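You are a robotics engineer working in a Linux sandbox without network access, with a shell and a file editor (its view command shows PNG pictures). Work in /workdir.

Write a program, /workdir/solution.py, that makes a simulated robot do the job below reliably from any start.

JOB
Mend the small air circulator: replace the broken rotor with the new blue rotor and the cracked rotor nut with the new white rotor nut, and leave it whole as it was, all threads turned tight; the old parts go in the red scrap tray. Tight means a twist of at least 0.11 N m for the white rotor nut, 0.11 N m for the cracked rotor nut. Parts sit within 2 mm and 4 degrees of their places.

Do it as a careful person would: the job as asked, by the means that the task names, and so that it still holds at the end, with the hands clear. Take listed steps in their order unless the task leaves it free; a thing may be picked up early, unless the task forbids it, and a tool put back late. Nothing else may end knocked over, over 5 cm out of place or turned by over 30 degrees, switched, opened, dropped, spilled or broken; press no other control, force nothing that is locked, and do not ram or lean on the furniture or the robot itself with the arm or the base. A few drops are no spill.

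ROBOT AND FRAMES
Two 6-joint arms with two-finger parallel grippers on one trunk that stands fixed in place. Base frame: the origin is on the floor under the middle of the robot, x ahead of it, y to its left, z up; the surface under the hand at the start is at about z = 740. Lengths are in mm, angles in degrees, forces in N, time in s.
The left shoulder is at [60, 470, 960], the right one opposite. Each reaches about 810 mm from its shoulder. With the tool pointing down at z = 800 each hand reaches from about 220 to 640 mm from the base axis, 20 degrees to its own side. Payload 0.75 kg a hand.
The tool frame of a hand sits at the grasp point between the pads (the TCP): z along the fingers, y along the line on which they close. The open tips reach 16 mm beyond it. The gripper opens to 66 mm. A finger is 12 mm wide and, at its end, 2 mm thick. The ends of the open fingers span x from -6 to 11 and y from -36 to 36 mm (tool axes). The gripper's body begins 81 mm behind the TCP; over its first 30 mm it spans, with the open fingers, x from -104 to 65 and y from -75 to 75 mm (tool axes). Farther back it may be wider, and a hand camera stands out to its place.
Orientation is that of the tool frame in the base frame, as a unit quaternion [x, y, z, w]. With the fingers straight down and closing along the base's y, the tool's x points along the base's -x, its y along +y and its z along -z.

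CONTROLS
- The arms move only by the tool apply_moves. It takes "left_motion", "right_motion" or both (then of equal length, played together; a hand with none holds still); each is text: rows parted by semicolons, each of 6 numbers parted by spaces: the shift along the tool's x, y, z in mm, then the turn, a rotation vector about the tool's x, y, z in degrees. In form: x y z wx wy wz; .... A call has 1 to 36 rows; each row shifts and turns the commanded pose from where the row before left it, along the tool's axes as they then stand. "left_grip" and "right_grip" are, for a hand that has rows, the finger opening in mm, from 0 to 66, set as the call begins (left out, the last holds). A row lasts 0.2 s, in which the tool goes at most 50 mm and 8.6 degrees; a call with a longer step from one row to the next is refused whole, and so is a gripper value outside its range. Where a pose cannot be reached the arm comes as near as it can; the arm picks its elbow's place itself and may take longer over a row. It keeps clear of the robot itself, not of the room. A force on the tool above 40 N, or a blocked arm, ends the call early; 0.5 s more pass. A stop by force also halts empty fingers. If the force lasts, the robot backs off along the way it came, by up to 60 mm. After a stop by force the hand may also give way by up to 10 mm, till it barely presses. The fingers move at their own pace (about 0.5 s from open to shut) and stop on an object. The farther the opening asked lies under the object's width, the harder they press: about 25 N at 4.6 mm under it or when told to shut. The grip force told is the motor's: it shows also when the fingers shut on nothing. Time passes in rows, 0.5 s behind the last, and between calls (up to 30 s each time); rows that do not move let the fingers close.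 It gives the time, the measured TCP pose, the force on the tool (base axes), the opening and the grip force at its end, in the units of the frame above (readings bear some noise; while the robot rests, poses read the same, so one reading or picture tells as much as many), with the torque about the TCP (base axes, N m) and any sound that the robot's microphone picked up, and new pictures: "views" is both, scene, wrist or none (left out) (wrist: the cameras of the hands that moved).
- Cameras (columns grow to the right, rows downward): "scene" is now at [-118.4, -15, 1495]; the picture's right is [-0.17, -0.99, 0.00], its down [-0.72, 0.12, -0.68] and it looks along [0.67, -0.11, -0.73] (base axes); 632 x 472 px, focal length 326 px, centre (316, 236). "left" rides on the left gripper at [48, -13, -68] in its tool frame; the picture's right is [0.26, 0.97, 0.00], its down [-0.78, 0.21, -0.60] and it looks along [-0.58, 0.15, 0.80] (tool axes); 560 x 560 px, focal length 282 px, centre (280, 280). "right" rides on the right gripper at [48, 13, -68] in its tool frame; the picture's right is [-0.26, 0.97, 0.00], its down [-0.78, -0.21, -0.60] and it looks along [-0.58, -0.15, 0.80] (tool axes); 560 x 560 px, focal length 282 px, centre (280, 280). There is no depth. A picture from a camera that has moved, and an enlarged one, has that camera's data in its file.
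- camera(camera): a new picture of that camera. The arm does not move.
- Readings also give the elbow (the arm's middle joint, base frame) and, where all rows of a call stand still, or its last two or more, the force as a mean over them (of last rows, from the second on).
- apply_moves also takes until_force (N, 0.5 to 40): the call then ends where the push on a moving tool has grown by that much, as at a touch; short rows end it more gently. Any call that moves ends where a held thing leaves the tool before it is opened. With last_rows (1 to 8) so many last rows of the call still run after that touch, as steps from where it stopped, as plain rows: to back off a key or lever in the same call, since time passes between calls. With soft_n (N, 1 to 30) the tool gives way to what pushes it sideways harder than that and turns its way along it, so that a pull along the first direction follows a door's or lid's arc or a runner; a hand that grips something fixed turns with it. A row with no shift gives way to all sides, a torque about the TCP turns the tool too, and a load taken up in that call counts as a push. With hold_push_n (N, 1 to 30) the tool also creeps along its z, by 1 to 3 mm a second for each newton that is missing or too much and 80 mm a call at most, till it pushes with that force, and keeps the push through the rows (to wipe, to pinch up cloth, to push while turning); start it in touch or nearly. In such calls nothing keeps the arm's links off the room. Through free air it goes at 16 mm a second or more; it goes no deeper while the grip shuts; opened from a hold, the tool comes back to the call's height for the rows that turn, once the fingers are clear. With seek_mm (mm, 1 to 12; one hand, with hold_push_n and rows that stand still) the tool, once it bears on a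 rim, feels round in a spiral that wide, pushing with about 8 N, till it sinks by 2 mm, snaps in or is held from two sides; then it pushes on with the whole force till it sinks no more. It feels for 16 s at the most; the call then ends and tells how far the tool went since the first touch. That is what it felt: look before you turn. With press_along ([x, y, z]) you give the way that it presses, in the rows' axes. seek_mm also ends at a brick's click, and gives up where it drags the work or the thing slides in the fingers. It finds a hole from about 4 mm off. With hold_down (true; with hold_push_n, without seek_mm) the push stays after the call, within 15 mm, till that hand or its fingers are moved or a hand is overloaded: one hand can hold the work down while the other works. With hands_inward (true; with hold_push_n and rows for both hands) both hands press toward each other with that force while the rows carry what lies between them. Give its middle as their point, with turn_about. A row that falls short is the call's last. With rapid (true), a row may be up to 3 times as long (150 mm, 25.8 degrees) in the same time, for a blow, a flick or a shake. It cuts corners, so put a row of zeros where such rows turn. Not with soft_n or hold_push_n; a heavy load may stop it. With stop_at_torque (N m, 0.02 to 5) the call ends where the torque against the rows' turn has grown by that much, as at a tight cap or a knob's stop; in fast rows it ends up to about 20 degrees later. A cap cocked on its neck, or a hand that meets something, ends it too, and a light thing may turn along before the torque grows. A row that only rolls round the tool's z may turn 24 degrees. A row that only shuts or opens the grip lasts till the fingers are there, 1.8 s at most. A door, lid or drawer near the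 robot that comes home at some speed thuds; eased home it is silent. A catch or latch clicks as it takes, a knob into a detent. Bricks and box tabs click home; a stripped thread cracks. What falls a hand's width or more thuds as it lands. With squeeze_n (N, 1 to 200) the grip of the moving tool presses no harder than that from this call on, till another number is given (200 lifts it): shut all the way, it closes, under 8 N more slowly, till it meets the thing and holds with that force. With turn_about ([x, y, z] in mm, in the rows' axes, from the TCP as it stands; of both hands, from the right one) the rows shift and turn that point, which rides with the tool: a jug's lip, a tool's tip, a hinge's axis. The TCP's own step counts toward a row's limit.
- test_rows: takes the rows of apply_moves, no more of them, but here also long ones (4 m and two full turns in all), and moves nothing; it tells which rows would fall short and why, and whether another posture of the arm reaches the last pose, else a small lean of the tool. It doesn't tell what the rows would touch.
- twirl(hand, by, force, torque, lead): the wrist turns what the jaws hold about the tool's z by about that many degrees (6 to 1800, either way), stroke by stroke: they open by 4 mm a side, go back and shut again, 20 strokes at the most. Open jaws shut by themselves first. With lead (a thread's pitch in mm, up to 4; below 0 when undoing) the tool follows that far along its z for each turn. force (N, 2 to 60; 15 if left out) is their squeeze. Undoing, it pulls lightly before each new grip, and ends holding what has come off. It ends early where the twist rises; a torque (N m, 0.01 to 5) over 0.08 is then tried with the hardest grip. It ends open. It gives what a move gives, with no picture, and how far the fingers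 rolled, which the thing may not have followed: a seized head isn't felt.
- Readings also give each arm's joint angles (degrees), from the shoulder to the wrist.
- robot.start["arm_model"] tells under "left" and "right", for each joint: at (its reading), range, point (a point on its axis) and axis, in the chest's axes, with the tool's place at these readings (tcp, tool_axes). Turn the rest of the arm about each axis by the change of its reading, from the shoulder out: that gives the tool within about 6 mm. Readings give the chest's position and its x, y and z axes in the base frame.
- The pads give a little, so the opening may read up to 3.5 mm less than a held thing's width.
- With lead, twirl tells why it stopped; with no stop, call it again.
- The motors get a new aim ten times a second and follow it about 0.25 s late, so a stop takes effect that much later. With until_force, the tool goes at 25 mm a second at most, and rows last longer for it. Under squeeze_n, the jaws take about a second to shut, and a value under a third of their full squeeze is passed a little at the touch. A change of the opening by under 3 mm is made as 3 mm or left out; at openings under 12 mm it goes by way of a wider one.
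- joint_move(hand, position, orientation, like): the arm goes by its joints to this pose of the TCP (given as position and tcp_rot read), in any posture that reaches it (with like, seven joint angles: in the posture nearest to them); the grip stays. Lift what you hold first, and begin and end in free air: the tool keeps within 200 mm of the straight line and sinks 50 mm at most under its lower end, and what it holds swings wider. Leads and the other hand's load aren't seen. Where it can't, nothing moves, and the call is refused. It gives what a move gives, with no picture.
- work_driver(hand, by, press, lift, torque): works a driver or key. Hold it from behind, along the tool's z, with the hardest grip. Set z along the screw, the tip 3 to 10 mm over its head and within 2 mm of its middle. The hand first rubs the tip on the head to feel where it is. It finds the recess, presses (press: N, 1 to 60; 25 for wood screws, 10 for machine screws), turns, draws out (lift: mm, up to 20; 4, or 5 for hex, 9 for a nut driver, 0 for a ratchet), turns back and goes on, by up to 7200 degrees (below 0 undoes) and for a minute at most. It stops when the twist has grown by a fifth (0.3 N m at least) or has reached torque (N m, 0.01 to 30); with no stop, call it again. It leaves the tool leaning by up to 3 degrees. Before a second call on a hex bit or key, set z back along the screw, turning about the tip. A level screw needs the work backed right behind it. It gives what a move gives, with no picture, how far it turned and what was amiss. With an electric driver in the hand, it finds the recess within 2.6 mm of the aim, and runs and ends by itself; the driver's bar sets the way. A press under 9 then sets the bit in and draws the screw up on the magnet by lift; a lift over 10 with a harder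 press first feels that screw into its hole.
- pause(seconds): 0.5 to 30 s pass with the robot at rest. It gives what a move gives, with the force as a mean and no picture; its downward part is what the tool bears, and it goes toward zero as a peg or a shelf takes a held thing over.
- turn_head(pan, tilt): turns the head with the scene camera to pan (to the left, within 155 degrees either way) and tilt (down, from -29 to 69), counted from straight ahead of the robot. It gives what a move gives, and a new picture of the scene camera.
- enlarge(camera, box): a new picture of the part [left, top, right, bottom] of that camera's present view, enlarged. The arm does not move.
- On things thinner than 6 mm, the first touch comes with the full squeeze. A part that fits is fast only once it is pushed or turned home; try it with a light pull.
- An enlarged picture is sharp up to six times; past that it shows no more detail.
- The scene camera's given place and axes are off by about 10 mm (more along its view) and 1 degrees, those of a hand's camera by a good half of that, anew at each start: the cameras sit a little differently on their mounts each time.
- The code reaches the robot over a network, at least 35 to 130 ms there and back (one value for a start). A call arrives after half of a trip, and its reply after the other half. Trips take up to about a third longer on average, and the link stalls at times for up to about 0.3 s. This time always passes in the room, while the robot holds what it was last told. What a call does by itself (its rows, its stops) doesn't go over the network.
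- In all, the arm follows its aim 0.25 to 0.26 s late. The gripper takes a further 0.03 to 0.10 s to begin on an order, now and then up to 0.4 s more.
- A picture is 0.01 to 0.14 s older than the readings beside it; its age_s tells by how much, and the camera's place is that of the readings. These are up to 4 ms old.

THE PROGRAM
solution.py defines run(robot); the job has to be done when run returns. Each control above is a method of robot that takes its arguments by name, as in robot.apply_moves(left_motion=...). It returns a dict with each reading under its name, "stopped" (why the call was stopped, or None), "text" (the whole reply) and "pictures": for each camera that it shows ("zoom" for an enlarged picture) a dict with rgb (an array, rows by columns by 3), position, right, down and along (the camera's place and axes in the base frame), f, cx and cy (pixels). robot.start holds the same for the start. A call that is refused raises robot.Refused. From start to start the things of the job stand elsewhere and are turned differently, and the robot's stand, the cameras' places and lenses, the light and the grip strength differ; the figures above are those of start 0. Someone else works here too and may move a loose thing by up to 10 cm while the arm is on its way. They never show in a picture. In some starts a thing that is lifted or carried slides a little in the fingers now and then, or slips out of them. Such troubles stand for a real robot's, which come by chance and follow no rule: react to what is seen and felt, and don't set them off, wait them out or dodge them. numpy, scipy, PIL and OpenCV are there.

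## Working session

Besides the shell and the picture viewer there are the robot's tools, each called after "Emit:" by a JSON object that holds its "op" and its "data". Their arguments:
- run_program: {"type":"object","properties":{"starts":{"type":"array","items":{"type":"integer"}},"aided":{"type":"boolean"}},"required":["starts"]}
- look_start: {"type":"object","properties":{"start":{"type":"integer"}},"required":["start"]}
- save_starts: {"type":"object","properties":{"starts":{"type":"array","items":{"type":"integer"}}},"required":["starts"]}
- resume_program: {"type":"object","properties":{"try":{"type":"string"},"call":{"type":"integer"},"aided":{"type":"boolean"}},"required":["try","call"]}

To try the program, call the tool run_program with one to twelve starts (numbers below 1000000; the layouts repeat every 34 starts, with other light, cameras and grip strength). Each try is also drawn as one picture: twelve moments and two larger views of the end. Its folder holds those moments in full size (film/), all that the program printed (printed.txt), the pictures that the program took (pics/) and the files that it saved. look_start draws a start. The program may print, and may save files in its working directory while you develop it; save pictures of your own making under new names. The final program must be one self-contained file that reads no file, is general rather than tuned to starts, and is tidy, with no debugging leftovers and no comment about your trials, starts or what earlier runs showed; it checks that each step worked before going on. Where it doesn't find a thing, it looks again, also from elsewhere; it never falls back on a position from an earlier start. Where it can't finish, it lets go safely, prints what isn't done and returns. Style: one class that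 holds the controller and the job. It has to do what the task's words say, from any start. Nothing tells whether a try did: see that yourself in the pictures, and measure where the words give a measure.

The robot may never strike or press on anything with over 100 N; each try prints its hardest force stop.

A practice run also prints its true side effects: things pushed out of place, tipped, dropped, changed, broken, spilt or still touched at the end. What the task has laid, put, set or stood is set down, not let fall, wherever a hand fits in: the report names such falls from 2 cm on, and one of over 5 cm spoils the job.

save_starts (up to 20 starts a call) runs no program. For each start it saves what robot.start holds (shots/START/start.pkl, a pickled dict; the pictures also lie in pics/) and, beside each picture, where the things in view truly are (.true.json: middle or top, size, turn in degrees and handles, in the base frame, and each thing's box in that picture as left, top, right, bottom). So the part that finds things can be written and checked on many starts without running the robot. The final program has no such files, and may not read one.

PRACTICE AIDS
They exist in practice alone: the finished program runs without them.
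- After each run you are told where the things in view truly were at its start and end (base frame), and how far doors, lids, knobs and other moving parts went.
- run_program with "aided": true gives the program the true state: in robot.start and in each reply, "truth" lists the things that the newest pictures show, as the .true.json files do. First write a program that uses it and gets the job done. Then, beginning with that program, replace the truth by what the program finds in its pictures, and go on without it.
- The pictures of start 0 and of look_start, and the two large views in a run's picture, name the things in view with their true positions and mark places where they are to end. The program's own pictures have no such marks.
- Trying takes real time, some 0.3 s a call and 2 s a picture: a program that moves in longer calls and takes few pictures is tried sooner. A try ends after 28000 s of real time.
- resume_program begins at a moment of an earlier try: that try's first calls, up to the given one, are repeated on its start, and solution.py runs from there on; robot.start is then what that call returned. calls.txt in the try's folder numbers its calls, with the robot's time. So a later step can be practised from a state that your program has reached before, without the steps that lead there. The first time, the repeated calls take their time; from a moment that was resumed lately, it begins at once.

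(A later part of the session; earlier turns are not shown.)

```bash
cd /workdir && sed 's/  */ /g; s/\[ /[/g' runs/105_start371/out.txt | grep -v "loc fan\|SETBACK" | cut -c1-190 | head -40
```

```text
 762 loc guard h107 s0.64 o4 [-2.2 -5.9 94. ] y-10.9 t0.5 T [-2, -6, 94] y-11 t0
 763 loc guard pin h46 s0.73 o1 [-19.4 -97.2 93.6] y-10.3 t0.0 T [-19, -97, 94] y-22 t0
 764 NOLOC guard pin h7 s0.15 o0 [10.3 83.4 93. ] y-10.3 t0.0 T [10, 83, 93] y-13 t39
 768 NOLOC guard pin h21 s0.32 o2 [13. 80.8 90.1] y-10.3 t0.7 T [10, 83, 93] y-13 t39
 788 NOLOC guard pin h19 s0.32 o1 [17.1 79. 95.6] y-10.3 t2.2 T [14, 79, 95] y-14 t41
STAND False
## 6 fitting the guard
 799 loc guard pin h48 s0.73 o2 [-18.8 -97.1 93.9] y-10.4 t0.0 T [-20, -97, 94] y-22 t0
 800 NOLOC guard pin h10 s0.20 o0 [16. 80.5 91.8] y-10.4 t0.8 T [14, 79, 95] y-14 t41
 804 NOLOC guard pin h19 s0.32 o1 [17.2 79.2 95.2] y-10.5 t2.4 T [14, 79, 95] y-14 t41
 829 NOLOC guard pin h20 s0.31 o1 [19.2 79.4 93.5] y-10.5 t2.8 T [14, 79, 95] y-14 t41
 829 approach right guard hd -6 lean 5 roll 0
 839 lower [-2.5 -7.1 133.8] to 129.5/1: 131.9/-0.5 132.0/0.2 130.0/2.8 [-1. -6.]
 shut 840 pt [-1.7 -6.2 130.9] lag [0.3 0.8 0.1 0.2 -0.1 0. ] F [-0.1 -1.1 1.2] Mz 0.09 gap 40.4
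 841 creep [-1.8 -6.2 98.9] 0 err [0.3 0.1 -3. ] Fz -1.2
 842 creep [-1.8 -6.2 98.9] -2 err [-0.1 -1.2 -2.9] Fz -3.7
 843 creep [-1.8 -6.2 98.9] -4 err [0.8 -0.5 1.6] Fz -2.9
 852 hold guard h104 s0.65 o0 d [-0.2 0.6 0.5] [0.8 0. 0.6] [-21.8 -420.4 20.5] y-0.6 t0.8 T [-21, -420, 21] y-1 t0
 859 loc guard h138 s0.87 o1 [-22.7 -420.8 -9.2] y0.6 t0.2 T [-23, -420, -9] y0 t0
 859 loc guard h138 s0.87 o0 [-22.7 -420.8 -9.2] y0.6 t0.2 T [-23, -420, -9] y0 t0
 859 loc guard h171 s0.88 o1 [-22.5 -420.9 -9.2] y0.5 t0.3 T [-23, -420, -9] y0 t0
 search guard pin [-24. -340. -9.] y0.6 t0.0 T [-23, -335, -8] y-13 t48 [-22, -512, -9] y-11 t0
 875 examine guard pin s0.98 mid [-23.2 -335.8 7.4] t46 T [([-23.0, -335.0, 7.0], 48), ([-22.0, -512.0, 3.0], 0)]
 planfallen right rel -25 tool tilt 21 q [-11. 35. 100. 29. 49. -113.] room -29
 planfallen right rel -25 tool tilt 21 q [-11. 35. 100. 29. 49. -113.] room -29
 881 lower [-23.4 -339.4 11.6] to 10.5/1: 10.8/1.5 [-22.6 -338.8]
 shut 882 pt [-23.5 -338.6 10.4] lag [0.2 0.5 0.1 0.2 -0. -0.3] F [-4.2 1.3 1.7] Mz 0.01 gap 17.4
 887 loc guard h136 s0.78 o1 [-28.1 -421.3 -9.2] y2.7 t0.3 T [-28, -421, -9] y3 t0
 891 NOHOLD guard pin h13 s0.46 o0 d [0. 0. -0.] [0. 0. 0.] [-30.5 -330.9 23.8] y-161.2 t0.3 T [-28, -330, 21] y182 t25
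While fitting the guard: the guard pin isn't seen in the fingers.
 899 NOHOLD guard pin h12 s0.18 o1 d [0. 0. 0.] [0. 0. 0.] [-17.6 -190.8 30. ] y113.3 t0.5 T [-21, -188, 28] y-7 t74
 911 loc guard h172 s0.85 o1 [-28. -421.5 -9.1] y2.6 t0.3 T [-28, -421, -9] y3 t0
 911 loc guard h172 s0.85 o1 [-28. -421.5 -9.1] y2.6 t0.3 T [-28, -421, -9] y3 t0
 911 loc guard h172 s0.85 o1 [-28. -421.5 -9.1] y2.6 t0.3 T [-28, -421, -9] y3 t0
 search guard pin [-21.5 -192. 0. ] y113.3 t0.0 T [-22, -189, -6] y-22 t81 [-23, -514, -11] y-11 t13
 927 examine guard pin s0.87 mid [-22.3 -189.1 8.2] t82 T [([-22.0, -189.0, 7.0], 81)]
 planfallen right rel -40 tool tilt 42 q [5. 58. 62. 30. 90. -141.] room 21
 planfallen right rel -40 tool tilt 42 q [5. 58. 62. 30. 90. -141.] room 21
 936 lower [-18.7 -193.3 10.2] to 10.9/1: [-18.7 -193.3]
 shut 937 pt [-18.7 -193.4 10.2] lag [0. 0. -0. 0.3 0.1 0. ] F [1.4 -0.6 0. ] Mz -0.04 gap 15.4
```

```bash
cd /workdir && ls && wc -l src/* && cat mk.sh fin.sh sum.sh && ls runs | tail -5
```

```text
__pycache__
dev
f.sh
fin.sh
g.sh
h.sh
k.sh
mk.sh
mont.py
old
pics
runs
shots
show.sh
solution.py
src
src_v1
src_v10
src_v11
src_v12
src_v13
src_v14
src_v15
src_v16
src_v2
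src_v3
src_v4
src_v5
src_v6
src_v7
src_v8
src_v9
start0
sum.sh
   247 src/head.py
   784 src/job.py
   333 src/motion.py
   457 src/parts.py
   323 src/vision.py
  2144 total
#!/bin/bash
# mk.sh experiment : build a development solution.py
cd /workdir; cat src/head.py src/motion.py src/vision.py src/parts.py $(ls src/job.py 2>/dev/null) dev/tail.py dev/res.py dev/$1.py > solution.py; python3 -m py_compile solution.py
#!/bin/bash
# build the final solution.py
cd /workdir; (cat src/head.py src/motion.py src/vision.py src/parts.py src/job.py; printf '\n\ndef run(robot):\n    Mender(robot).run()\n') > solution.py; python3 -m py_compile solution.py
#!/bin/bash
# sum.sh batch : one line per trouble
for d in /workdir/runs/$1_*; do echo "=== ${d##*/} $(grep '^##' $d/out.txt | tail -1) $(grep '^== dump' $d/out.txt | tail -1 | cut -d' ' -f3-)"; awk '/^##/{k=$2} /^While|STOP|GAVE|Error|LOSE|NOLOC|NOHOLD|thud|crack[^e]/{print "  ["k"]",$0}' $d/out.txt | sed 's/  */ /g; s/\[ /[/g' | cut -c1-${2:-150} | head -${3:-14}; done
103_start379
103_start381
103_start394
104_start371
105_start371
```

```bash
cd /workdir && diff -r src_v16 src | head -400
```

```text
diff -r src_v16/head.py src/head.py
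9d8
< from itertools import cycle
49c48
<                         + [[x, y, -81] for x in (-65, -85, -106) for y in (8, 25)]
---
>                         + [[x, y, z] for x in (-65, -85, -106) for y in (8, 25) for z in (-81, -110, -140)]
246c245
<         self.stop, self.rests, self.fan_home = "", cycle(GUARD_RESTS), None
---
>         self.stop, self.fan_home = "", None
diff -r src_v16/job.py src/job.py
90a91,92
>         if part in self.pins:
>             self.sight_guard()
96,97d97
<         elif part in self.pins:
<             self.sight(arm, self.guard, 6)
116c116
<                 if place[2] < -part.bite - (6 if part in self.pins else 2.5):
---
>                 if place[2] < -part.bite - 2.5:
229,230c229,231
<             self.move(arm, shifted(self.tool(arm), shift + 8 * along(bearing(shift))), pace=5, free=False)
<             self.fan.pose = shifted(self.fan.pose, shift)
---
>             start, way = self.tool(arm), along(bearing(shift)) + 0.4 * UP
>             self.move(arm, shifted(start, shift), 5, False, wound=self.winding(arm, self.pinch(self.rim), 5, way))
>             self.fan.pose = shifted(self.fan.pose, (self.tool(arm) - start)[:3, 3] * [1, 1, 0])
240c241
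<         """Set a part down: the guard on its next rest, any other where the hands reach it. A pin is laid flat."""
---
>         """Set a part down: the guard on a rest, any other where the hands reach it. A pin is laid flat."""
243c244
<         spot = next(self.rests) if part is self.guard else self.free_spot(arm, part)
---
>         spot = self.guard_rest() if part is self.guard else self.free_spot(arm, part)
282c283
<         """Whether the resting guard covers a fallen pin, or may be what hides it."""
---
>         """Whether the resting guard bars the way to a fallen pin, or may be what hides it."""
284c285
<         return norm(middle[:2]) < 92 and middle[2] < 14 or len(pin.refuted) in (3, 5)
---
>         return norm(middle[:2]) < 110 and middle[2] < 14 or len(pin.refuted) in (3, 5)
295a297,299
>         if part in self.pins and norm(place - self.seat_of(part)) < 6:
>             part.shaken = False
>             return "fitted"
322,323c326,327
<     def check_pins(self):
<         """See whether the guard on its rest has both pins, and put back any that fell out."""
---
>     def sight_guard(self):
>         """Measure the guard on its rest from above. Gives the view."""
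324a329,337
>         self.travel(arm, self.outlook(arm, guard.pose[:3, 3], 0, 0, 150), grip=None if arm.held else 66)
>         view = self.look(arm)
>         if not self.locate(view, guard, 30) and not arm.held:
>             guard.state = "fallen"
>             raise Setback("the guard isn't seen on its rest")
>         return view
> 
>     def check_pins(self):
>         """See whether the guard on its rest has both pins, and put back any that toppled or fell out."""
326,327c339
<             self.travel(arm, self.outlook(arm, guard.pose[:3, 3], 0, 0, 150), grip=66)
<             view = self.look(arm)
---
>             view = self.sight_guard()
329,331c341
<                 if not self.locate(view, guard, 30):
<                     guard.state = "fallen"
<                     raise Setback("the guard isn't seen on its rest")
---
>                 self.locate(view, self.guard, 30)
333c343,344
<                     if self.blob_map(view, RED, self.seat_of(pin) + 20 * UP, 8, span, 1)[0].max() > 0.1:
---
>                     score = self.blob_map(view, RED, self.seat_of(pin) + 20 * UP, 8, span, 1)[0].max()
>                     if score > 0.1 and not pin.shaken:
336c347
<                         pin.state, pin.pose = "fallen", guard.pose
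---
>                         pin.state, pin.pose = "fallen", self.guard.pose
538a550
>             self.pins_stand()
631a644,650
>         if not self.pins_stand():
>             raise Setback("a guard pin has toppled in its lug")
> 
>     def pins_stand(self):
>         """See from above the fan whether both pins stand in their lugs, and try to right one that doesn't."""
>         for pin in self.pins:
>             pin.shaken = not self.sight(self.right, pin, 4)
633c652,653
<             if not self.sight(arm, pin, 4):
---
>             if pin.shaken and not self.inspect_pin(pin):
>                 self.right_pin(pin)
634a655,667
>         return not any(pin.shaken for pin in self.pins)
> 
>     def right_pin(self, pin):
>         """Draw the fingers together along the rim, round a pin that leans in its lug, till it drops into its hole."""
>         arm, seat = self.right, self.seat_of(pin)
>         heading = self.azimuth(arm, seat)
>         roll = turn_of(self.fan.pose) + 90 - heading
>         pose = self.grip_pose(pin, seat + 1.5 * UP, heading, self.least_lean(pin, heading), roll)
>         self.travel(arm, self.raised(arm, pose, pose[2, 3] + HOVER), grip=52)
>         self.close_in(arm, pin, pose)
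>         for opening in (*range(40, 19, -4), 16.5, 24):
>             self.set_grip(arm, opening)
>         self.rise(arm, 20)
644c677
<         """Bring the open right hand over a pin, and measure it where it stands in its lug."""
---
>         """Bring the open right hand over a pin, and measure it. Tells whether it stands in its lug."""
649c682,683
<         self.confirm(arm, pin, 7)
---
>         pin.shaken = not self.sight(arm, pin, 7)
>         return not pin.shaken
654c688,689
<         self.inspect_pin(pin)
---
>         if not self.inspect_pin(pin):
>             raise Setback("the guard pin isn't seen standing in its lug")
diff -r src_v16/motion.py src/motion.py
173c173
<             arm.sag = arm.sag + 0.6 * sure * np.clip(path[-1] - arm.q, -0.8, 0.8) * [0, 1, 1, 0, 0, 0]
---
>             self.learn_sag(arm, 0.6 * sure * np.clip(path[-1] - arm.q, -0.8, 0.8) * (SAG != 0))
175a176,180
>     @staticmethod
>     def learn_sag(arm, change):
>         """Keep the learnt sag within bounds: a joint that was blocked would teach nonsense."""
>         arm.sag = np.clip(arm.sag + change, SAG - 0.55, SAG + 0.55)
> 
229,231c234,236
<     def winding(self, arm, point, push):
<         """How far each joint's command must lead for the point to push down with this force."""
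<         return -push * np.degrees(self.levers(arm, point)[2]) / STIFFNESS
---
>     def winding(self, arm, point, push, way=-UP):
>         """How far each joint's command must lead for the point to push with this force, as a rule downward."""
>         return push * np.degrees(way @ self.levers(arm, point)) / STIFFNESS
262,263c267,269
<             arm.sag = arm.sag + 0.35 * short * way
<             arm.sag[2] -= (drift + 0.3 * FRICTION[2] * np.sign(drift)) * (abs(drift) > 0.08)
---
>             change = 0.35 * short * way
>             change[2] = -(drift + 0.3 * FRICTION[2] * np.sign(drift)) * (abs(drift) > 0.08)
>             self.learn_sag(arm, change)
diff -r src_v16/parts.py src/parts.py
29c29
<                           radius=9, height=25, width=14.3, grip=16.5, entry=11, bite=3, pinch=0.5, core=17,
---
>                           radius=9, height=25, width=14.3, grip=16.5, entry=11, bite=5.5, pinch=0.5, core=17,
367c367,368
<         A pin that can't be had so is taken crosswise, to be laid down anew. A grip that has just failed comes last.
---
>         A pin that can't be had so is taken crosswise, to be laid down anew.
>         A grip that has just failed comes last, as does one with a finger on the board's edge.
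369a371
>         tips = mirrored(FINGER_CORNERS[:2] + [0, part.width / 2 + 9, 0])
381c383,384
<                     cost += 60 * (arm is not self.taker(part)) + 70 * failed
---
>                     on_edge = any(self.floor(tip) > part.level for tip in carry(pose, tips))
>                     cost += 60 * (arm is not self.taker(part)) + 70 * failed + 90 * on_edge
428a432,437
> 
>     def guard_rest(self):
>         """The first rest for the guard that is clear of fallen pins, and of where it stands now."""
>         places = [part.pose[:2, 3] for part in self.pins if part.state == "fallen"]
>         places += [self.guard.pose[:2, 3]] * (self.guard.state == "loose")
>         return max(GUARD_RESTS, key=lambda rest: min([140] + [norm(rest[:2] - place) for place in places]))
```

```bash
cd /workdir && cp -r src src_v17 && sed -n 1,420p src/job.py
```

```text
    # ------------------------------------------------------------------ handling

    def approach(self, arm, part, heading, lean, roll=0):
        """Look at the part from just above, and bring the open fingers round it. Gives their pose there."""
        fitted = part.state == "fitted"
        for _ in range(3):
            place = part.pose[:3, 3]
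            pose = self.grip_pose(part, place, heading, lean, roll)
            self.travel(arm, self.raised(arm, pose, pose[2, 3] + HOVER), grip=part.width + 14)
            if fitted and part not in self.pins:
                self.confirm(arm, self.rim)
            if not (part is self.guard and fitted or self.sight(arm, part, 7 if fitted else 30)):
                if part not in self.pins and (part.shaken or not fitted):
                    part.state = "fallen" if fitted or part.refuted else "missing"
                    part.refuted.append(place[:2])
                part.shaken = True
                raise Setback("the %s isn't where it was seen" % part.name)
            if norm(part.pose[:3, 3] - place) < 10:
                break
        part.refuted.clear()
        pose = self.grip_pose(part, part.pose[:3, 3], heading, lean, roll)
        if part.level < 50 and self.clearance(arm, part, pose) < 2:
            raise Setback("there is no room for the hand at the %s" % part.name)
        self.close_in(arm, part, pose)
        return pose

    def close_in(self, arm, part, pose):
        if not (self.move(arm, pose) and self.centre(arm, self.pinch(part), carry(pose, self.pinch(part)))):
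            raise Setback("the fingers met something on the way to the %s" % part.name)

    def seize(self, arm, part, pose):
        """Sink the open fingers to this pose or till they touch, and take the part: so deep, it may slide a little."""
        self.lower(arm, self.pinch(part), carry(pose, self.pinch(part)), 1)
        self.shut_on(arm, part)
        self.take_over(arm, part)

    def shut_on(self, arm, part):
        self.set_grip(arm, 0)
        if abs(arm.gap - part.width) > 3.2:
            self.set_grip(arm, part.width + 14)
            raise Setback("the fingers didn't close on the %s" % part.name)

    def take_over(self, arm, part):
        """Note that the part now rides with the hand, midway between the pads."""
        part.in_hand = inv(self.tool(arm)) @ part.pose
        part.in_hand[1, 3] -= carry(part.in_hand, (part.grip + 5) * UP)[1]
        arm.held, part.state, part.shaken = part, "held", False

    def pick(self, arm, part, plan):
        height = part.entry + 15 if part.state == "fitted" else 15
        self.seize(arm, part, shifted(self.approach(arm, part, plan.headings[0], plan.lean), -part.room * UP))
        if part is self.guard and part.level > 50 and self.holds_fast(arm, 6):
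            self.release(arm, "fitted", part.level)
            for pin in self.pins:
                pin.latched = None
            raise Setback("the guard is still held by a pin")
        self.lift(arm, height)

    def lift(self, arm, height):
        """Lift the part just taken, and draw it out if it lay under the fan's rim."""
        self.rise(arm, height)
        place, fan = arm.held.pose[:3, 3], self.bulk(arm.held)[:len(FAN_BULK)]
        overlap = (fan[:, 2] - norm(fan[:, :2] - place[:2], axis=1)).max() + arm.held.radius + 4
        if overlap > 0 and place[2] < 20:
            self.move(arm, shifted(self.tool(arm), 1.5 * overlap * along(bearing(place[:2] - fan[0, :2]))), free=False)

    def release(self, arm, state, level):
        part, arm.held = arm.held, None
        pose = self.tool(arm) @ part.in_hand
        part.pose, part.level, part.state = upright(np.r_[pose[:2, 3], level], turn_of(pose)), level, state
        self.set_grip(arm, part.width + 14)
        self.follow_fan()
        self.rise(arm, part.height - part.grip + 10)

    def set_down(self, arm, target, heading):
        part = arm.held
        self.travel(arm, shifted(self.carry_pose(part, target, heading), 30 * UP))
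        stands = (self.measure_hold(arm) or part is self.guard) and part not in self.pins
        self.move(arm, shifted(self.carry_pose(part, target, heading), -0.5 * UP), pace=10, free=False)
        self.release(arm, "loose" if stands else "fallen", target[2, 3])

    def land(self, arm, heading, offset=0):
        """Bring the held part over its seat and step it down till it is blocked. Yields its place from the mouth."""
        part = arm.held

        def over(height):
            place = self.seat_of(part) + offset + (part.entry + height) * UP
            return self.carry_pose(part, frame(place, self.fan.pose[:3, :3]), heading)

        if part in self.pins:
            self.sight_guard()
        self.travel(arm, over(24))
        if not self.measure_hold(arm):
            raise Setback("the %s isn't seen in the fingers" % part.name)
        if part is self.new_nut:
            self.confirm(arm, self.rim, 8)
        self.move(arm, over(12))
        foot, mouth = part.in_hand[:3, 3], self.seat_of(part) + part.entry * UP
        place, lag = carry(self.tool(arm), foot) - mouth, 0
        while lag < (4 if self.now[arm.name + "_wrist_force"][2] > 3.5 else 16) and not self.stop:
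            yield place
            skew = turn_of(inv(self.fan.pose) @ self.tool(arm) @ part.in_hand) * (heading is None)
            self.glide(arm, foot, (place - offset) * (place[2] > 0), skew * (place[2] > 0))
            before, place = place, carry(self.tool(arm), foot) - mouth
            lag = max(0, lag + FINE_STEP - (before - place)[2])

    def insert(self, arm, heading):
        """Put the held part into its seat. Where it is blocked, come down anew on the likeliest untried spot."""
        part = arm.held
        spots = np.array([[x, y, 0] for x in range(-12, 13) for y in range(-12, 13)]) / 3
        odds = np.exp(-norm(spots, axis=1) ** 2 / 3.5)
        for _ in range(7):
            likeliest = spots[(np.exp(-norm(spots[:, None] - spots, axis=2) ** 4) @ odds).argmax()]
            for place in self.land(arm, heading, likeliest):
                if place[2] < -part.bite - 2.5:
                    break
            depth = -place[2]
            if part is self.new_nut and depth > -1:
                mouth = self.seat_of(part) + part.entry * UP
                depth = mouth[2] - self.lower(arm, part.in_hand[:3, 3], mouth + np.r_[place[:2], -4.5], 4)
            if depth > part.bite or part is self.new_nut and depth > -1 and self.holds_fast(arm):
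                return
            odds *= 1 - 0.85 * np.exp(-norm((spots - place)[:, :2], axis=1) ** 4)
        raise Setback("the %s doesn't go into its place" % part.name)

    def pin_depths(self):
        """How deep in their holes the pins that hang in the held guard should be."""
        guard = inv(self.fan.pose) @ self.tool(self.right) @ self.guard.in_hand
        return self.guard.seat[2] + self.guard.entry - carry(guard, LUGS)[:, 2]

    def pin_patches(self):
        """How the pins in the held guard look from the hand: the log of their brightness, on a dark ground."""
        view = self.look(self.right)
        view.pose, view.hidden = inv(self.tool(self.right) @ self.guard.in_hand) @ view.pose, 0 * view.hidden
        patches = [self.level_view(view, lug + 17 * UP, 24, 0.5) for lug in LUGS]
        return np.array([shown * (colours @ [1, 0, -1.8, 0] > 0.06) * (4 + np.log(colours[..., 0] + 0.05))
                         for colours, shown, _ in patches])

    def pins_enter(self):
        """Step the guard down till both pins are well into their holes. Tells whether they still hang as they did."""
        hanging, checked = None, 1.3
        for _ in self.land(self.right, None):
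            depths = self.pin_depths()
            if hanging is None:
                hanging = self.pin_patches()
                if not hanging.any((1, 2)).all():
                    raise Setback("a pin is missing from the guard")
            elif depths.max() > checked + 0.5:
                patches, checked = self.pin_patches(), depths.max()
                changed, covered = np.abs(patches - hanging) > 0.25, patches + hanging > 0
                if (changed.sum((1, 2)) > covered.sum((1, 2)) / 3 + 10).any():
                    break
                if depths.min() > 2.8:
                    return True
        return False

    def land_guard(self):
        """Lower the guard onto the fan. A pin left beside its hole would topple, so draw back from any such landing."""
        arm, guard = self.right, self.guard
        for _ in range(8):
            if self.pins_enter():
                foot = guard.in_hand[:3, 3]
                goal = np.r_[carry(self.tool(arm), foot)[:2], self.seat_of(guard)[2] - 2]
                self.lower(arm, foot, goal, 3)
                if self.pin_depths().min() < guard.entry - 1.5:
                    self.rock(arm, 1.5)
                    self.lower(arm, foot, goal, 4)
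                if self.pin_depths().min() > guard.bite:
                    return
        raise Setback("the guard doesn't go into its place")

    def holds_fast(self, arm, force=4):
        """Pull lightly on the held part. Tells whether it stayed; otherwise the hand is a little higher now."""
        foot = arm.held.in_hand[:3, 3]
        low = carry(self.tool(arm), foot)
        for pull in range(0, force + 1, 2):
            self.creep(arm, foot, low + 5 * UP, -pull)
            if carry(self.tool(arm), foot)[2] > low[2] + 2.8:
                return False
        self.relax(arm)
        return True

    def need(self, arm, part, places, leans=range(0, 51, 5)):
        plan = self.plan(arm, part, places, leans)
        if plan is None:
            raise Setback("the %s hand finds no way to hold the %s" % (arm.name, part.name))
        self.park(self.other(arm))
        return plan

    def carry_to(self, arm, part, place):
        """Pick the part up unless it is in the hand. Gives the heading for holding it at the place."""
        if arm.held is not part:
            plan = self.need(arm, part, [part.pose[:3, 3], place])
            part.lean = plan.lean
            self.pick(arm, part, plan)
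        return self.need(arm, part, [place], [part.lean]).headings[0]

    def bring_within_reach(self, arm, part, place, leans):
        """Have a part stand where this arm can pick it up for the place, moving it with either arm if need be."""
        if arm.held is not part and not self.plan(arm, part, [part.pose[:3, 3], place], leans):
            self.set_aside(self.way_to(part, self.handiest), part)
            self.retrieve(part)
        self.put_fan_back()

    def way_to(self, part, planner):
        """What the planner gives for a part, after the open fan has been slid out of the way if need be."""
        if not planner(part) and self.guard.state != "fitted" and part.pose[2, 3] < 30:
            place = self.place_for_fan(part, planner)
            if place is not None:
                self.fan_home = self.fan.pose[:3, 3] if self.fan_home is None else self.fan_home
                self.slide_fan(place)
        way = planner(part)
        if not way:
            raise Setback("neither hand can get at the %s" % part.name)
        return way

    def slide_fan(self, place):
        """Slide the open fan on its board by the rim, till it is seen near the place."""
        arm = self.right
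        for _ in range(3):
            self.survey()
            shift = (place - self.fan.pose[:3, 3]) * [1, 1, 0]
            if abs(shift @ along(self.azimuth(arm, place))) < 15:
                return
            self.travel(arm, shifted(self.rim_grip(), 25 * UP), grip=self.rim.width + 28)
            self.close_in(arm, self.rim, self.rim_grip())
            self.shut_on(arm, self.rim)
            start, way = self.tool(arm), along(bearing(shift)) + 0.4 * UP
            self.move(arm, shifted(start, shift), 5, False, wound=self.winding(arm, self.pinch(self.rim), 5, way))
            self.fan.pose = shifted(self.fan.pose, (self.tool(arm) - start)[:3, 3] * [1, 1, 0])
            self.let_go(self.rim)
        raise Setback("the fan doesn't slide on its board")

    def put_fan_back(self):
        if self.fan_home is not None:
            self.slide_fan(self.fan_home)
            self.fan_home = None

    def set_aside(self, arm, part):
        """Set a part down: the guard on a rest, any other where the hands reach it. A pin is laid flat."""
        if part in self.pins:
            self.hold_anyhow(part, part.lean - np.copysign(80, part.lean))
        spot = self.guard_rest() if part is self.guard else self.free_spot(arm, part)
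        heading = self.carry_to(arm, part, spot)
        if part is self.guard:
            if self.tool(arm)[1, 3] > GUARD_GATE[1]:
                self.travel(arm, self.carry_pose(part, frame(self.fan.pose[:3, 3] + GUARD_GATE), None))
            self.skim(spot)
        self.set_down(arm, frame(spot), None if part is self.guard else heading)

    def hold_anyhow(self, part, lean):
        """Have a small part set down with the hand near this lean, whichever way up that leaves it."""
        part.lean = np.clip(lean, -30, 45)
        part.in_hand = inv(self.grip_pose(self.new_nut, 0, 0, part.lean))

    def skim(self, place):
        """Beside the fan, carry the guard low: a long fall would throw its loose pins out."""
        arm, guard = self.right, self.guard
        self.rise(arm, GUARD_GATE[2] - carry(self.tool(arm), guard.in_hand[:3, 3])[2])
        self.move(arm, self.carry_pose(guard, frame(np.r_[place[:2], GUARD_GATE[2]]), None))

    # ------------------------------------------------------------------ fallen parts

    def retrieve(self, part):
        """Find a part that is missing. One that has fallen is stood up again; a pin goes back into the guard."""
        if part.state == "missing":
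            self.search(part)
        for _ in range(5):
            if part.state != "fallen" or len(part.refuted) > 6:
                break
            seen = self.examine(part)
            if part in self.pins and self.under_guard(part, seen):
                self.set_aside(self.right, self.guard)
            elif seen:
                part.state = self.state_of(part)
                if part.state == "fallen":
                    self.stand_up(part)
        if part.state == "fallen":
            raise Setback("the fallen %s %s" % (part.name, "isn't found" if part.refuted else "doesn't stand up"))

    def under_guard(self, pin, seen):
        """Whether the resting guard bars the way to a fallen pin, or may be what hides it."""
        middle = carry(inv(self.guard.pose) @ pin.pose, pin.core * UP * seen)
        return norm(middle[:2]) < 110 and middle[2] < 14 or len(pin.refuted) in (3, 5)

    def state_of(self, part):
        """What has become of a fallen part, by the pose in which it was seen."""
        place, middle = part.pose[:3, 3], carry(part.pose, part.core * UP)
        if part in (self.old_nut, self.old_rotor) and self.beside_tray(middle) < -0.8 * part.radius and middle[2] < 30:
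            return "scrapped"
        if tilt_of(part.pose) > (25 if part.radius < 20 else 3):
            return "fallen"
        if part is self.old_nut and norm((place - self.seat_of(part))[:2]) < 3:
            part.proud = np.clip(place[2] - part.seat[2], 1, THREAD_LENGTH)
            return "fitted"
        if part in self.pins and norm(place - self.seat_of(part)) < 6:
            part.shaken = False
            return "fitted"
        return "loose" if abs(place[2] - part.level) < 4 and part not in (self.guard, *self.pins) else "fallen"

    def stand_up(self, part):
        """Pick a part up however it lies. Unless it can go to its place so, set it down to be had more easily."""
        arm, part.lean, pose = self.way_to(part, self.plan_fallen)
        part.shaken = True
        self.park(self.other(arm))
        self.travel(arm, pose @ frame(-2 * HOVER * UP), grip=part.width + 14)
        self.close_in(arm, part, pose)
        self.seize(arm, part, pose)
        if part is self.guard and part.in_hand[1, 1] < 0:
            part.in_hand = part.in_hand @ upright(0, 180)
        self.lift(arm, 25)
        goes_in = part in self.pins and arm is self.right and abs(part.lean) <= PIN_LEAN
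        if goes_in and self.plan(arm, part, [self.seat_of(part)], [part.lean]):
            self.insert(arm, self.carry_to(arm, part, self.seat_of(part)))
            self.release(arm, "fitted", part.level)
        elif part.radius > 20 or part in self.pins:
            self.set_aside(arm, part)
        elif arm is self.left is self.taker(part):
            self.hold_anyhow(part, 0)
        else:
            self.hold_anyhow(part, part.lean)
            self.set_aside(arm, part)
            part.state = "fallen"

    def sight_guard(self):
        """Measure the guard on its rest from above. Gives the view."""
        arm, guard = self.right, self.guard
        self.travel(arm, self.outlook(arm, guard.pose[:3, 3], 0, 0, 150), grip=None if arm.held else 66)
        view = self.look(arm)
        if not self.locate(view, guard, 30) and not arm.held:
            guard.state = "fallen"
            raise Setback("the guard isn't seen on its rest")
        return view

    def check_pins(self):
        """See whether the guard on its rest has both pins, and put back any that toppled or fell out."""
        for _ in range(5):
            view = self.sight_guard()
            for span in (20, 7):
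                self.locate(view, self.guard, 30)
                for pin in self.pins:
                    score = self.blob_map(view, RED, self.seat_of(pin) + 20 * UP, 8, span, 1)[0].max()
                    if score > 0.1 and not pin.shaken:
                        pin.state = "fitted"
                    elif pin.state == "fitted":
                        pin.state, pin.pose = "fallen", self.guard.pose
            if all(pin.state == "fitted" for pin in self.pins):
                return
            self.retrieve(next(pin for pin in self.pins if pin.state != "fitted"))
        raise Setback("a guard pin doesn't stay in its lug")

    # ------------------------------------------------------------------ turning

    def stand_over(self, part, roll):
        """Bring the open right hand round a part on the fan's axis, as upright as the reach allows."""
        heading = self.azimuth(self.right, part.pose[:3, 3])
        part.lean = self.least_lean(part, heading, 15)
        self.park(self.left)
        self.approach(self.right, part, heading, part.lean, roll)

    def twist(self, part, roll, push=0, pace=21):
        """Roll the right hand to this angle from its arm's bearing, while it pushes down on the part."""
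        arm = self.right
        path = np.linspace(arm.q, np.r_[arm.q[:5], -roll], int(abs(roll + arm.q[5]) / pace) + 2)
        self.follow(arm, [arm.q] * (2 if push else 0) + list(path), wound=self.winding(arm, self.pinch(part), push),
                    rapid=True)
        if self.stop and "left the tool" not in self.stop:
            raise Setback("the hand was stopped at the %s" % part.name)

    def let_go(self, part):
        self.relax(self.right)
        self.set_grip(self.right, part.width + 14)

    def wrench(self, part, turn, push):
        """Turn a part on the fan's axis while pushing down on it. Gives how far the fan turned along."""
        before = turn_of(self.fan.pose)
        self.stand_over(part, -turn / 2)
        self.shut_on(self.right, part)
        self.twist(part, turn / 2, push, pace=4)
        self.let_go(part)
        self.fan.pose = self.fan.pose @ upright(0, turn / 2)
        self.survey()
        return wrapped(turn_of(self.fan.pose) - before)

    def turn_fan_back(self):
        """Turn the closed fan by the guard's hub to how it stood; should the hub slip, bear some of its weight."""
        for pull in (1, 2, 3, 4):
            turn = turn_of(self.fan.pose)
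            if abs(turn) > 12:
                self.wrench(self.guard, -turn, -pull)
        if abs(turn_of(self.fan.pose)) > 25:
            raise Setback("the fan doesn't turn back on its board")

    def swing_back(self, nut, roll):
        """Let go of the nut, turn the open hand back and centre it for the next stroke."""
        arm, point = self.right, self.pinch(nut)
        self.let_go(nut)
        self.twist(nut, roll)
        if not self.sight(arm, self.rim, 6):
            self.confirm(arm, self.rim, 24)
        if not self.centre(arm, point, carry(self.grip_pose(nut, nut.pose[:3, 3], 0, nut.lean), point)):
            raise Setback("the hand doesn't come to rest round the %s" % nut.name)

    def follow_thread(self, nut, turn):
        nut.proud = np.clip(nut.proud + turn / 360 * THREAD_PITCH, 0, THREAD_LENGTH)
        self.follow_fan()

    def unscrew(self):
        arm, nut = self.right, self.old_nut
        self.survey()
        for push in (10, 16, 22) if nut.proud == 0 else ():
            turned = self.wrench(nut, 28, push)
            if turned < 8:
                break
            self.wrench(nut, -turned, 0)
        self.stand_over(nut, -STROKE)
        turns = nut.proud / THREAD_PITCH
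        while turns < 2 * THREAD_LENGTH / THREAD_PITCH:
            self.shut_on(arm, nut)
```

```bash
cd /workdir && sed -n 420,790p src/job.py
```

```text
            self.shut_on(arm, nut)
            self.twist(nut, STROKE, 8)
            self.follow_thread(nut, 2 * STROKE)
            turns += STROKE / 180
            if turns > THREAD_LENGTH / THREAD_PITCH + 0.7 and self.comes_off(nut):
                return
            self.swing_back(nut, -STROKE)
        raise Setback("the cracked nut doesn't come off")

    def comes_off(self, nut):
        """Lift the gripped nut a little, and keep it if the fan stays behind."""
        arm, low = self.right, self.tool(self.right)
        self.take_over(arm, nut)
        for _ in range(3):
            self.rise(arm, 9)
            if self.tool(arm)[2, 3] > low[2, 3] + 5 and self.sight(arm, self.rim, 4):
                nut.lean, nut.in_hand = 0, frame(nut.in_hand[:3, 3], aim(0, 0)[:3, :3])
                self.rise(arm, 12)
                return True
        self.move(arm, low, free=False)
        arm.held, nut.state = None, "fitted"
        return False

    def screw_on(self):
        """Run the white nut down till its twist shows it tight, and find it tight again under a new grip."""
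        arm, nut = self.right, self.new_nut
        self.survey()
        self.stand_over(nut, STROKE)
        tight = False
        for _ in range(14):
            self.shut_on(arm, nut)
            if nut.proud - STROKE / 180 * THREAD_PITCH > 0.5:
                self.turn_down(nut, STROKE, -STROKE, 21)
            else:
                was_tight = tight
                end, tight = self.feel_down(nut, 3 if tight else 10)
                if was_tight and tight and STROKE - end < 40:
                    self.let_go(nut)
                    return
            self.swing_back(nut, STROKE)
        raise Setback("the white nut doesn't get tight")

    def turn_down(self, nut, start, end, pace):
        """Turn the nut on with the fan pressed down. Gives its twist beyond the wrist's usual friction."""
        self.twist(nut, end, 10, pace)
        self.follow_thread(nut, end - start)
        self.twists.append(self.now["right_ft_torque"][2])
        return self.twists[-1] - np.median(self.twists)

    def feel_down(self, nut, step):
        """Make a stroke in short steps till the twist is high, or stays raised as the fan slips.

        Gives the last roll, and whether that happened.
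        """
        roll, raised = STROKE, 0
        start = self.tool(self.right)
        while roll - step >= -STROKE and norm((self.tool(self.right) - start)[:2, 3]) < 7:
            twist = self.turn_down(nut, roll, roll - step, 8)
            roll, raised = roll - step, raised + step if twist > TIGHT else 0
            if twist > 1.8 * TIGHT or raised > 22:
                return roll, True
            step = 3.5 if twist > 0.6 * TIGHT else min(2 * step, 10)
        return roll, False

    # ------------------------------------------------------------------ the steps

    def prepare(self):
        for arm in self.arms:
            self.park(arm)
        if not self.right.views:
            self.find_fan()
            self.calibrate(self.right, RIGHT_OUTLOOKS)
            self.park(self.right)
        if not self.left.views:
            self.calibrate(self.left, LEFT_OUTLOOKS)
        for thing in (self.new_nut, self.new_rotor, self.tray):
            self.search(thing)

    def loosen_pin(self, pin):
        """Draw a pin out of its catch, and leave it standing in the guard's lug to ride along."""
        for _ in range(3 if pin.latched is not False else 0):
            self.pry_pin(pin)
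            if not pin.latched:
                pin.latched = False
                return
        if pin.latched:
            raise Setback("the guard pin doesn't come loose")

    def pry_pin(self, pin):
        """Grip the pin with the fingertips on the lug and lean the hand back, so that they lever it out.

        That force stays within the fan, which a pull would tip.
        """
        arm, point, place, heading = self.right, self.pinch(pin), self.seat_of(pin), turn_of(self.fan.pose)
        if self.least_lean(pin, heading) > 3:
            heading += np.copysign(45, self.azimuth(arm, place) - heading)
        self.park(self.left)
        self.approach(arm, pin, heading, self.least_lean(pin, heading))
        self.set_grip(arm, pin.width + 4)
        self.lower(arm, point, np.r_[pin.pose[:2, 3], pin.level + 13], 4)
        self.shut_on(arm, pin)
        start, pivot, leaned = self.tool(arm), carry(self.tool(arm), point), 0
        for loose in (not pin.latched for _ in range(6)):
            self.lean_over(start, pivot, heading, leaned + np.array([1.3, 2.7, 4]), self.winding(arm, point, 5))
            leaned += 4
            if loose and (leaned > 12 or pin.latched is False):
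                break
        low = carry(self.tool(arm), point)
        for pull in (0, 2):
            if not pin.latched and carry(self.tool(arm), point)[2] < low[2] + 0.8:
                self.creep(arm, point, low + 2 * UP, -pull)
        self.lower(arm, point, low + 2.5 * UP, 2)
        self.relax(arm)
        self.set_grip(arm, pin.width + 10)
        if norm(carry(self.tool(arm), point)[:2] - low[:2]) > 2.5:
            self.settle(arm, point, low + 1.5 * UP, 1.5, 3)
        self.rise(arm, 20)

    def lean_over(self, start, pivot, heading, angles, wound):
        """Lean the right hand from its starting pose through these angles, about a pivot."""
        arm = self.right
        path = [self.joints_for(arm, frame(pivot, spin(along(heading - 90) * angle)) @ shifted(start, -pivot))
                for angle in angles]
        self.follow(arm, [arm.q] + [q for q in path if q is not None], wound=wound)

    def lay_guard_aside(self):
        if self.guard.state == "fitted":
            for pin in self.pins:
                self.loosen_pin(pin)
            self.survey()
            self.pins_stand()
            self.set_aside(self.right, self.guard)
        self.retrieve(self.guard)
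        self.check_pins()

    def scrap(self, part, offset):
        """Lay an old part in the tray with the left hand, and see that it is there."""
        arm = self.left
        self.retrieve(part)
        if part is self.old_nut and part.state == "fitted":
            self.unscrew()
            self.set_aside(self.right, part)
            self.retrieve(part)
        if part.state != "scrapped":
            self.bring_within_reach(arm, part, carry(self.tray.pose, offset), range(0, 36, 5))
            heading = self.carry_to(arm, part, carry(self.tray.pose, offset))
            self.travel(arm, self.raised(arm, self.carry_pose(part, self.tray.pose @ frame(offset), heading), 150))
            self.find_tray()
            self.set_down(arm, self.tray.pose @ frame(offset), heading)
            part.state = "scrapped"
        self.check_tray([part])

    def find_tray(self):
        for _ in range(2):
            view = self.overview()
            if self.locate(view, self.tray, 110):
                return view
            self.search(self.tray)
        raise Setback("the scrap tray isn't seen clearly")

    def check_tray(self, parts):
        self.park(self.left)
        view = self.find_tray()
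        for part in parts:
            score, places = self.tint_map(view, part, self.tray.pose[:3, 3], 140)
            best = np.unravel_index(score.argmax(), score.shape)
            if score[best] < 0.15 or self.beside_tray(places[best]) > -8:
                part.state = "fallen"
                raise Setback("the %s isn't seen in the tray" % part.name)

    def fit_rotor(self):
        """The rotor in the hand hides the fan, so the fan is measured first."""
        arm, rotor = self.right, self.new_rotor
        self.retrieve(rotor)
        self.bring_within_reach(arm, rotor, self.seat_of(rotor), range(0, 21, 5))
        self.survey()
        heading = self.carry_to(arm, rotor, self.seat_of(rotor))
        self.insert(arm, heading)
        self.move(arm, self.carry_pose(rotor, frame(self.seat_of(rotor)), heading), pace=6, free=False)
        self.release(arm, "fitted", rotor.seat[2])
        self.check_seat(rotor)

    def check_seat(self, part):
        """Look from above the fan whether the part sits right down in its place."""
        self.survey()
        part.shaken = not self.sight(self.right, part, 4) or norm(part.pose[:3, 3] - self.seat_of(part)) > 3
        if part.shaken:
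            raise Setback("the %s isn't seen sitting in its place" % part.name)

    def fit_nut(self):
        if self.new_nut.state != "fitted":
            self.start_nut()
        self.screw_on()
        self.check_seat(self.new_nut)

    def start_nut(self):
        arm, nut = self.right, self.new_nut
        self.retrieve(nut)
        self.bring_within_reach(arm, nut, self.seat_of(nut), range(0, 21, 5))
        heading = self.carry_to(arm, nut, self.seat_of(nut))
        for _ in range(3):
            self.insert(arm, heading)
            foot = nut.in_hand[:3, 3]
            axis = frame(carry(self.tool(arm), foot))
            turned = axis @ upright(0, -30) @ inv(axis) @ self.tool(arm)
            self.move(arm, turned, free=False, wound=self.winding(arm, foot, 6))
            if self.holds_fast(arm):
                nut.proud = THREAD_LENGTH
                self.release(arm, "fitted", nut.seat[2])
                return
        raise Setback("the white nut doesn't take the thread")

    def fit_guard(self):
        """The guard in the hand hides the fan, so the fan is measured first."""
        arm, guard = self.right, self.guard
        self.lay_guard_aside()
        self.put_fan_back()
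        self.survey()
        self.carry_to(arm, guard, self.seat_of(guard))
        self.skim(self.fan.pose[:3, 3] + GUARD_GATE)
        self.land_guard()
        self.relax(arm)
        self.release(arm, "fitted", guard.seat[2])
        self.check_seat(guard)
        if not self.pins_stand():
            raise Setback("a guard pin has toppled in its lug")

    def pins_stand(self):
        """See from above the fan whether both pins stand in their lugs, and try to right one that doesn't."""
        for pin in self.pins:
            pin.shaken = not self.sight(self.right, pin, 4)
        for pin in self.pins:
            if pin.shaken and not self.inspect_pin(pin):
                self.right_pin(pin)
                self.inspect_pin(pin)
        return not any(pin.shaken for pin in self.pins)

    def right_pin(self, pin):
        """Draw the fingers together along the rim, round a pin that leans in its lug, till it drops into its hole."""
        arm, seat = self.right, self.seat_of(pin)
        heading = self.azimuth(arm, seat)
        roll = turn_of(self.fan.pose) + 90 - heading
        pose = self.grip_pose(pin, seat + 1.5 * UP, heading, self.least_lean(pin, heading), roll)
        self.travel(arm, self.raised(arm, pose, pose[2, 3] + HOVER), grip=52)
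        self.close_in(arm, pin, pose)
        for opening in (*range(40, 19, -4), 16.5, 24):
            self.set_grip(arm, opening)
        self.rise(arm, 20)

    def fasten_guard(self):
        for _ in range(2):
            for pin in self.pins[::-1]:
                if not pin.latched:
                    self.press_pin(pin)
            self.turn_fan_back()

    def inspect_pin(self, pin):
        """Bring the open right hand over a pin, and measure it. Tells whether it stands in its lug."""
        arm = self.right
        plan = self.need(arm, pin, [self.seat_of(pin)])
        pose = aim(self.seat_of(pin) + pin.height * UP, plan.headings[0], plan.lean) @ frame(-FINGERTIP)
        self.travel(arm, self.raised(arm, pose, pose[2, 3] + 14), grip=pin.width + 14)
        pin.shaken = not self.sight(arm, pin, 7)
        return not pin.shaken

    def press_pin(self, pin):
        """Press the pin with the shut fingertips till its catch is heard, or it bears more than any catch would."""
        arm, top, tip = self.right, self.seat_of(pin) + 24.5 * UP, FINGERTIP
        if not self.inspect_pin(pin):
            raise Setback("the guard pin isn't seen standing in its lug")
        self.set_grip(arm, 0)
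        self.settle(arm, tip, pin.pose[:3, 3] + 30 * UP, 1, 5)
        for force in (8, 16, 26):
            if not pin.latched:
                height = self.lower(arm, tip, np.r_[pin.pose[:2, 3], top[2] - 4], force)
                bears = force > 20 and self.now["right_wrist_force"][2] > 15
                pin.latched = pin.latched or bears and height < top[2] + 2
        self.relax(arm)
        self.rise(arm, 20)
        if not pin.latched:
            raise Setback("the guard pin doesn't snap home")

    def check_all(self):
        """Look once more at the closed fan and the tray, and bring the hands clear."""
        for part, offset in self.scrap_places():
            if part.state != "scrapped":
                self.scrap(part, offset)
        self.check_seat(self.guard)
        self.park(self.right)
        self.check_tray([self.old_nut, self.old_rotor])

    def scrap_places(self):
        return [(self.old_nut, [-75, 0, TRAY_FLOOR]), (self.old_rotor, [30, 0, TRAY_FLOOR])]

    def steps(self):
        return [("finding the fan and the parts", self.prepare),
                ("taking off the guard", self.lay_guard_aside),
                *[("putting the %s in the tray" % part.name, partial(self.scrap, part, offset))
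                  for part, offset in self.scrap_places()],
                ("fitting the blue rotor", self.fit_rotor),
                ("screwing the white nut on tight", self.fit_nut),
                ("fitting the guard", self.fit_guard),
                ("pressing the guard pins home", self.fasten_guard),
                ("checking the work", self.check_all)]

    # ------------------------------------------------------------------ the job

    def withdraw(self):
        """Stop pressing and bring both hands clear of the work."""
        for arm in self.arms:
            if self.tool(arm)[2, 3] < 150:
                self.relax(arm)
                if not arm.held and arm.gap > 5:
                    self.set_grip(arm, min(arm.gap + 5, 66))
                self.rise(arm, 40)
        for arm in self.arms:
            self.park(arm)

    def recover(self):
        """After a setback, draw back, empty the hands and see whether the fan still stands where it did."""
        for arm in self.arms:
            arm.sag, arm.friction = arm.sag * (SAG != 0), FRICTION
        self.withdraw()
        if self.right.views:
            before = self.fan.pose
            if self.locate(self.overview(), self.rim, 110) and norm((self.fan.pose - before)[:2, 3]) < 8:
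                self.fan.pose = before
                self.follow_fan()
            for arm in self.arms:
                if arm.held:
                    self.set_aside(arm, arm.held)
            if self.guard.state != "fallen":
                self.survey()

    def attempt(self, name, step):
        for tries in range(8):
            try:
                if tries:
                    self.recover()
                step()
                return True
            except (Setback, ValueError, cv2.error) as setback:
                print("While %s: %s." % (name, setback))
        return False

    def give_up(self):
        """Set down whatever is in the hands, and bring them clear."""
        with suppress(Setback):
            self.withdraw()
        for arm in self.arms:
            for _ in range(3):
                with suppress(Setback):
                    if arm.held:
                        self.set_aside(arm, arm.held)
            with suppress(Setback):
                self.park(arm)

    def run(self):
        steps = self.steps()
        for k, (name, step) in enumerate(steps):
            if not self.attempt(name, step):
                self.give_up()
                print("Not done: %s." % "; ".join(name for name, _ in steps[k:]))
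                return
        print("The air circulator is mended.")
```

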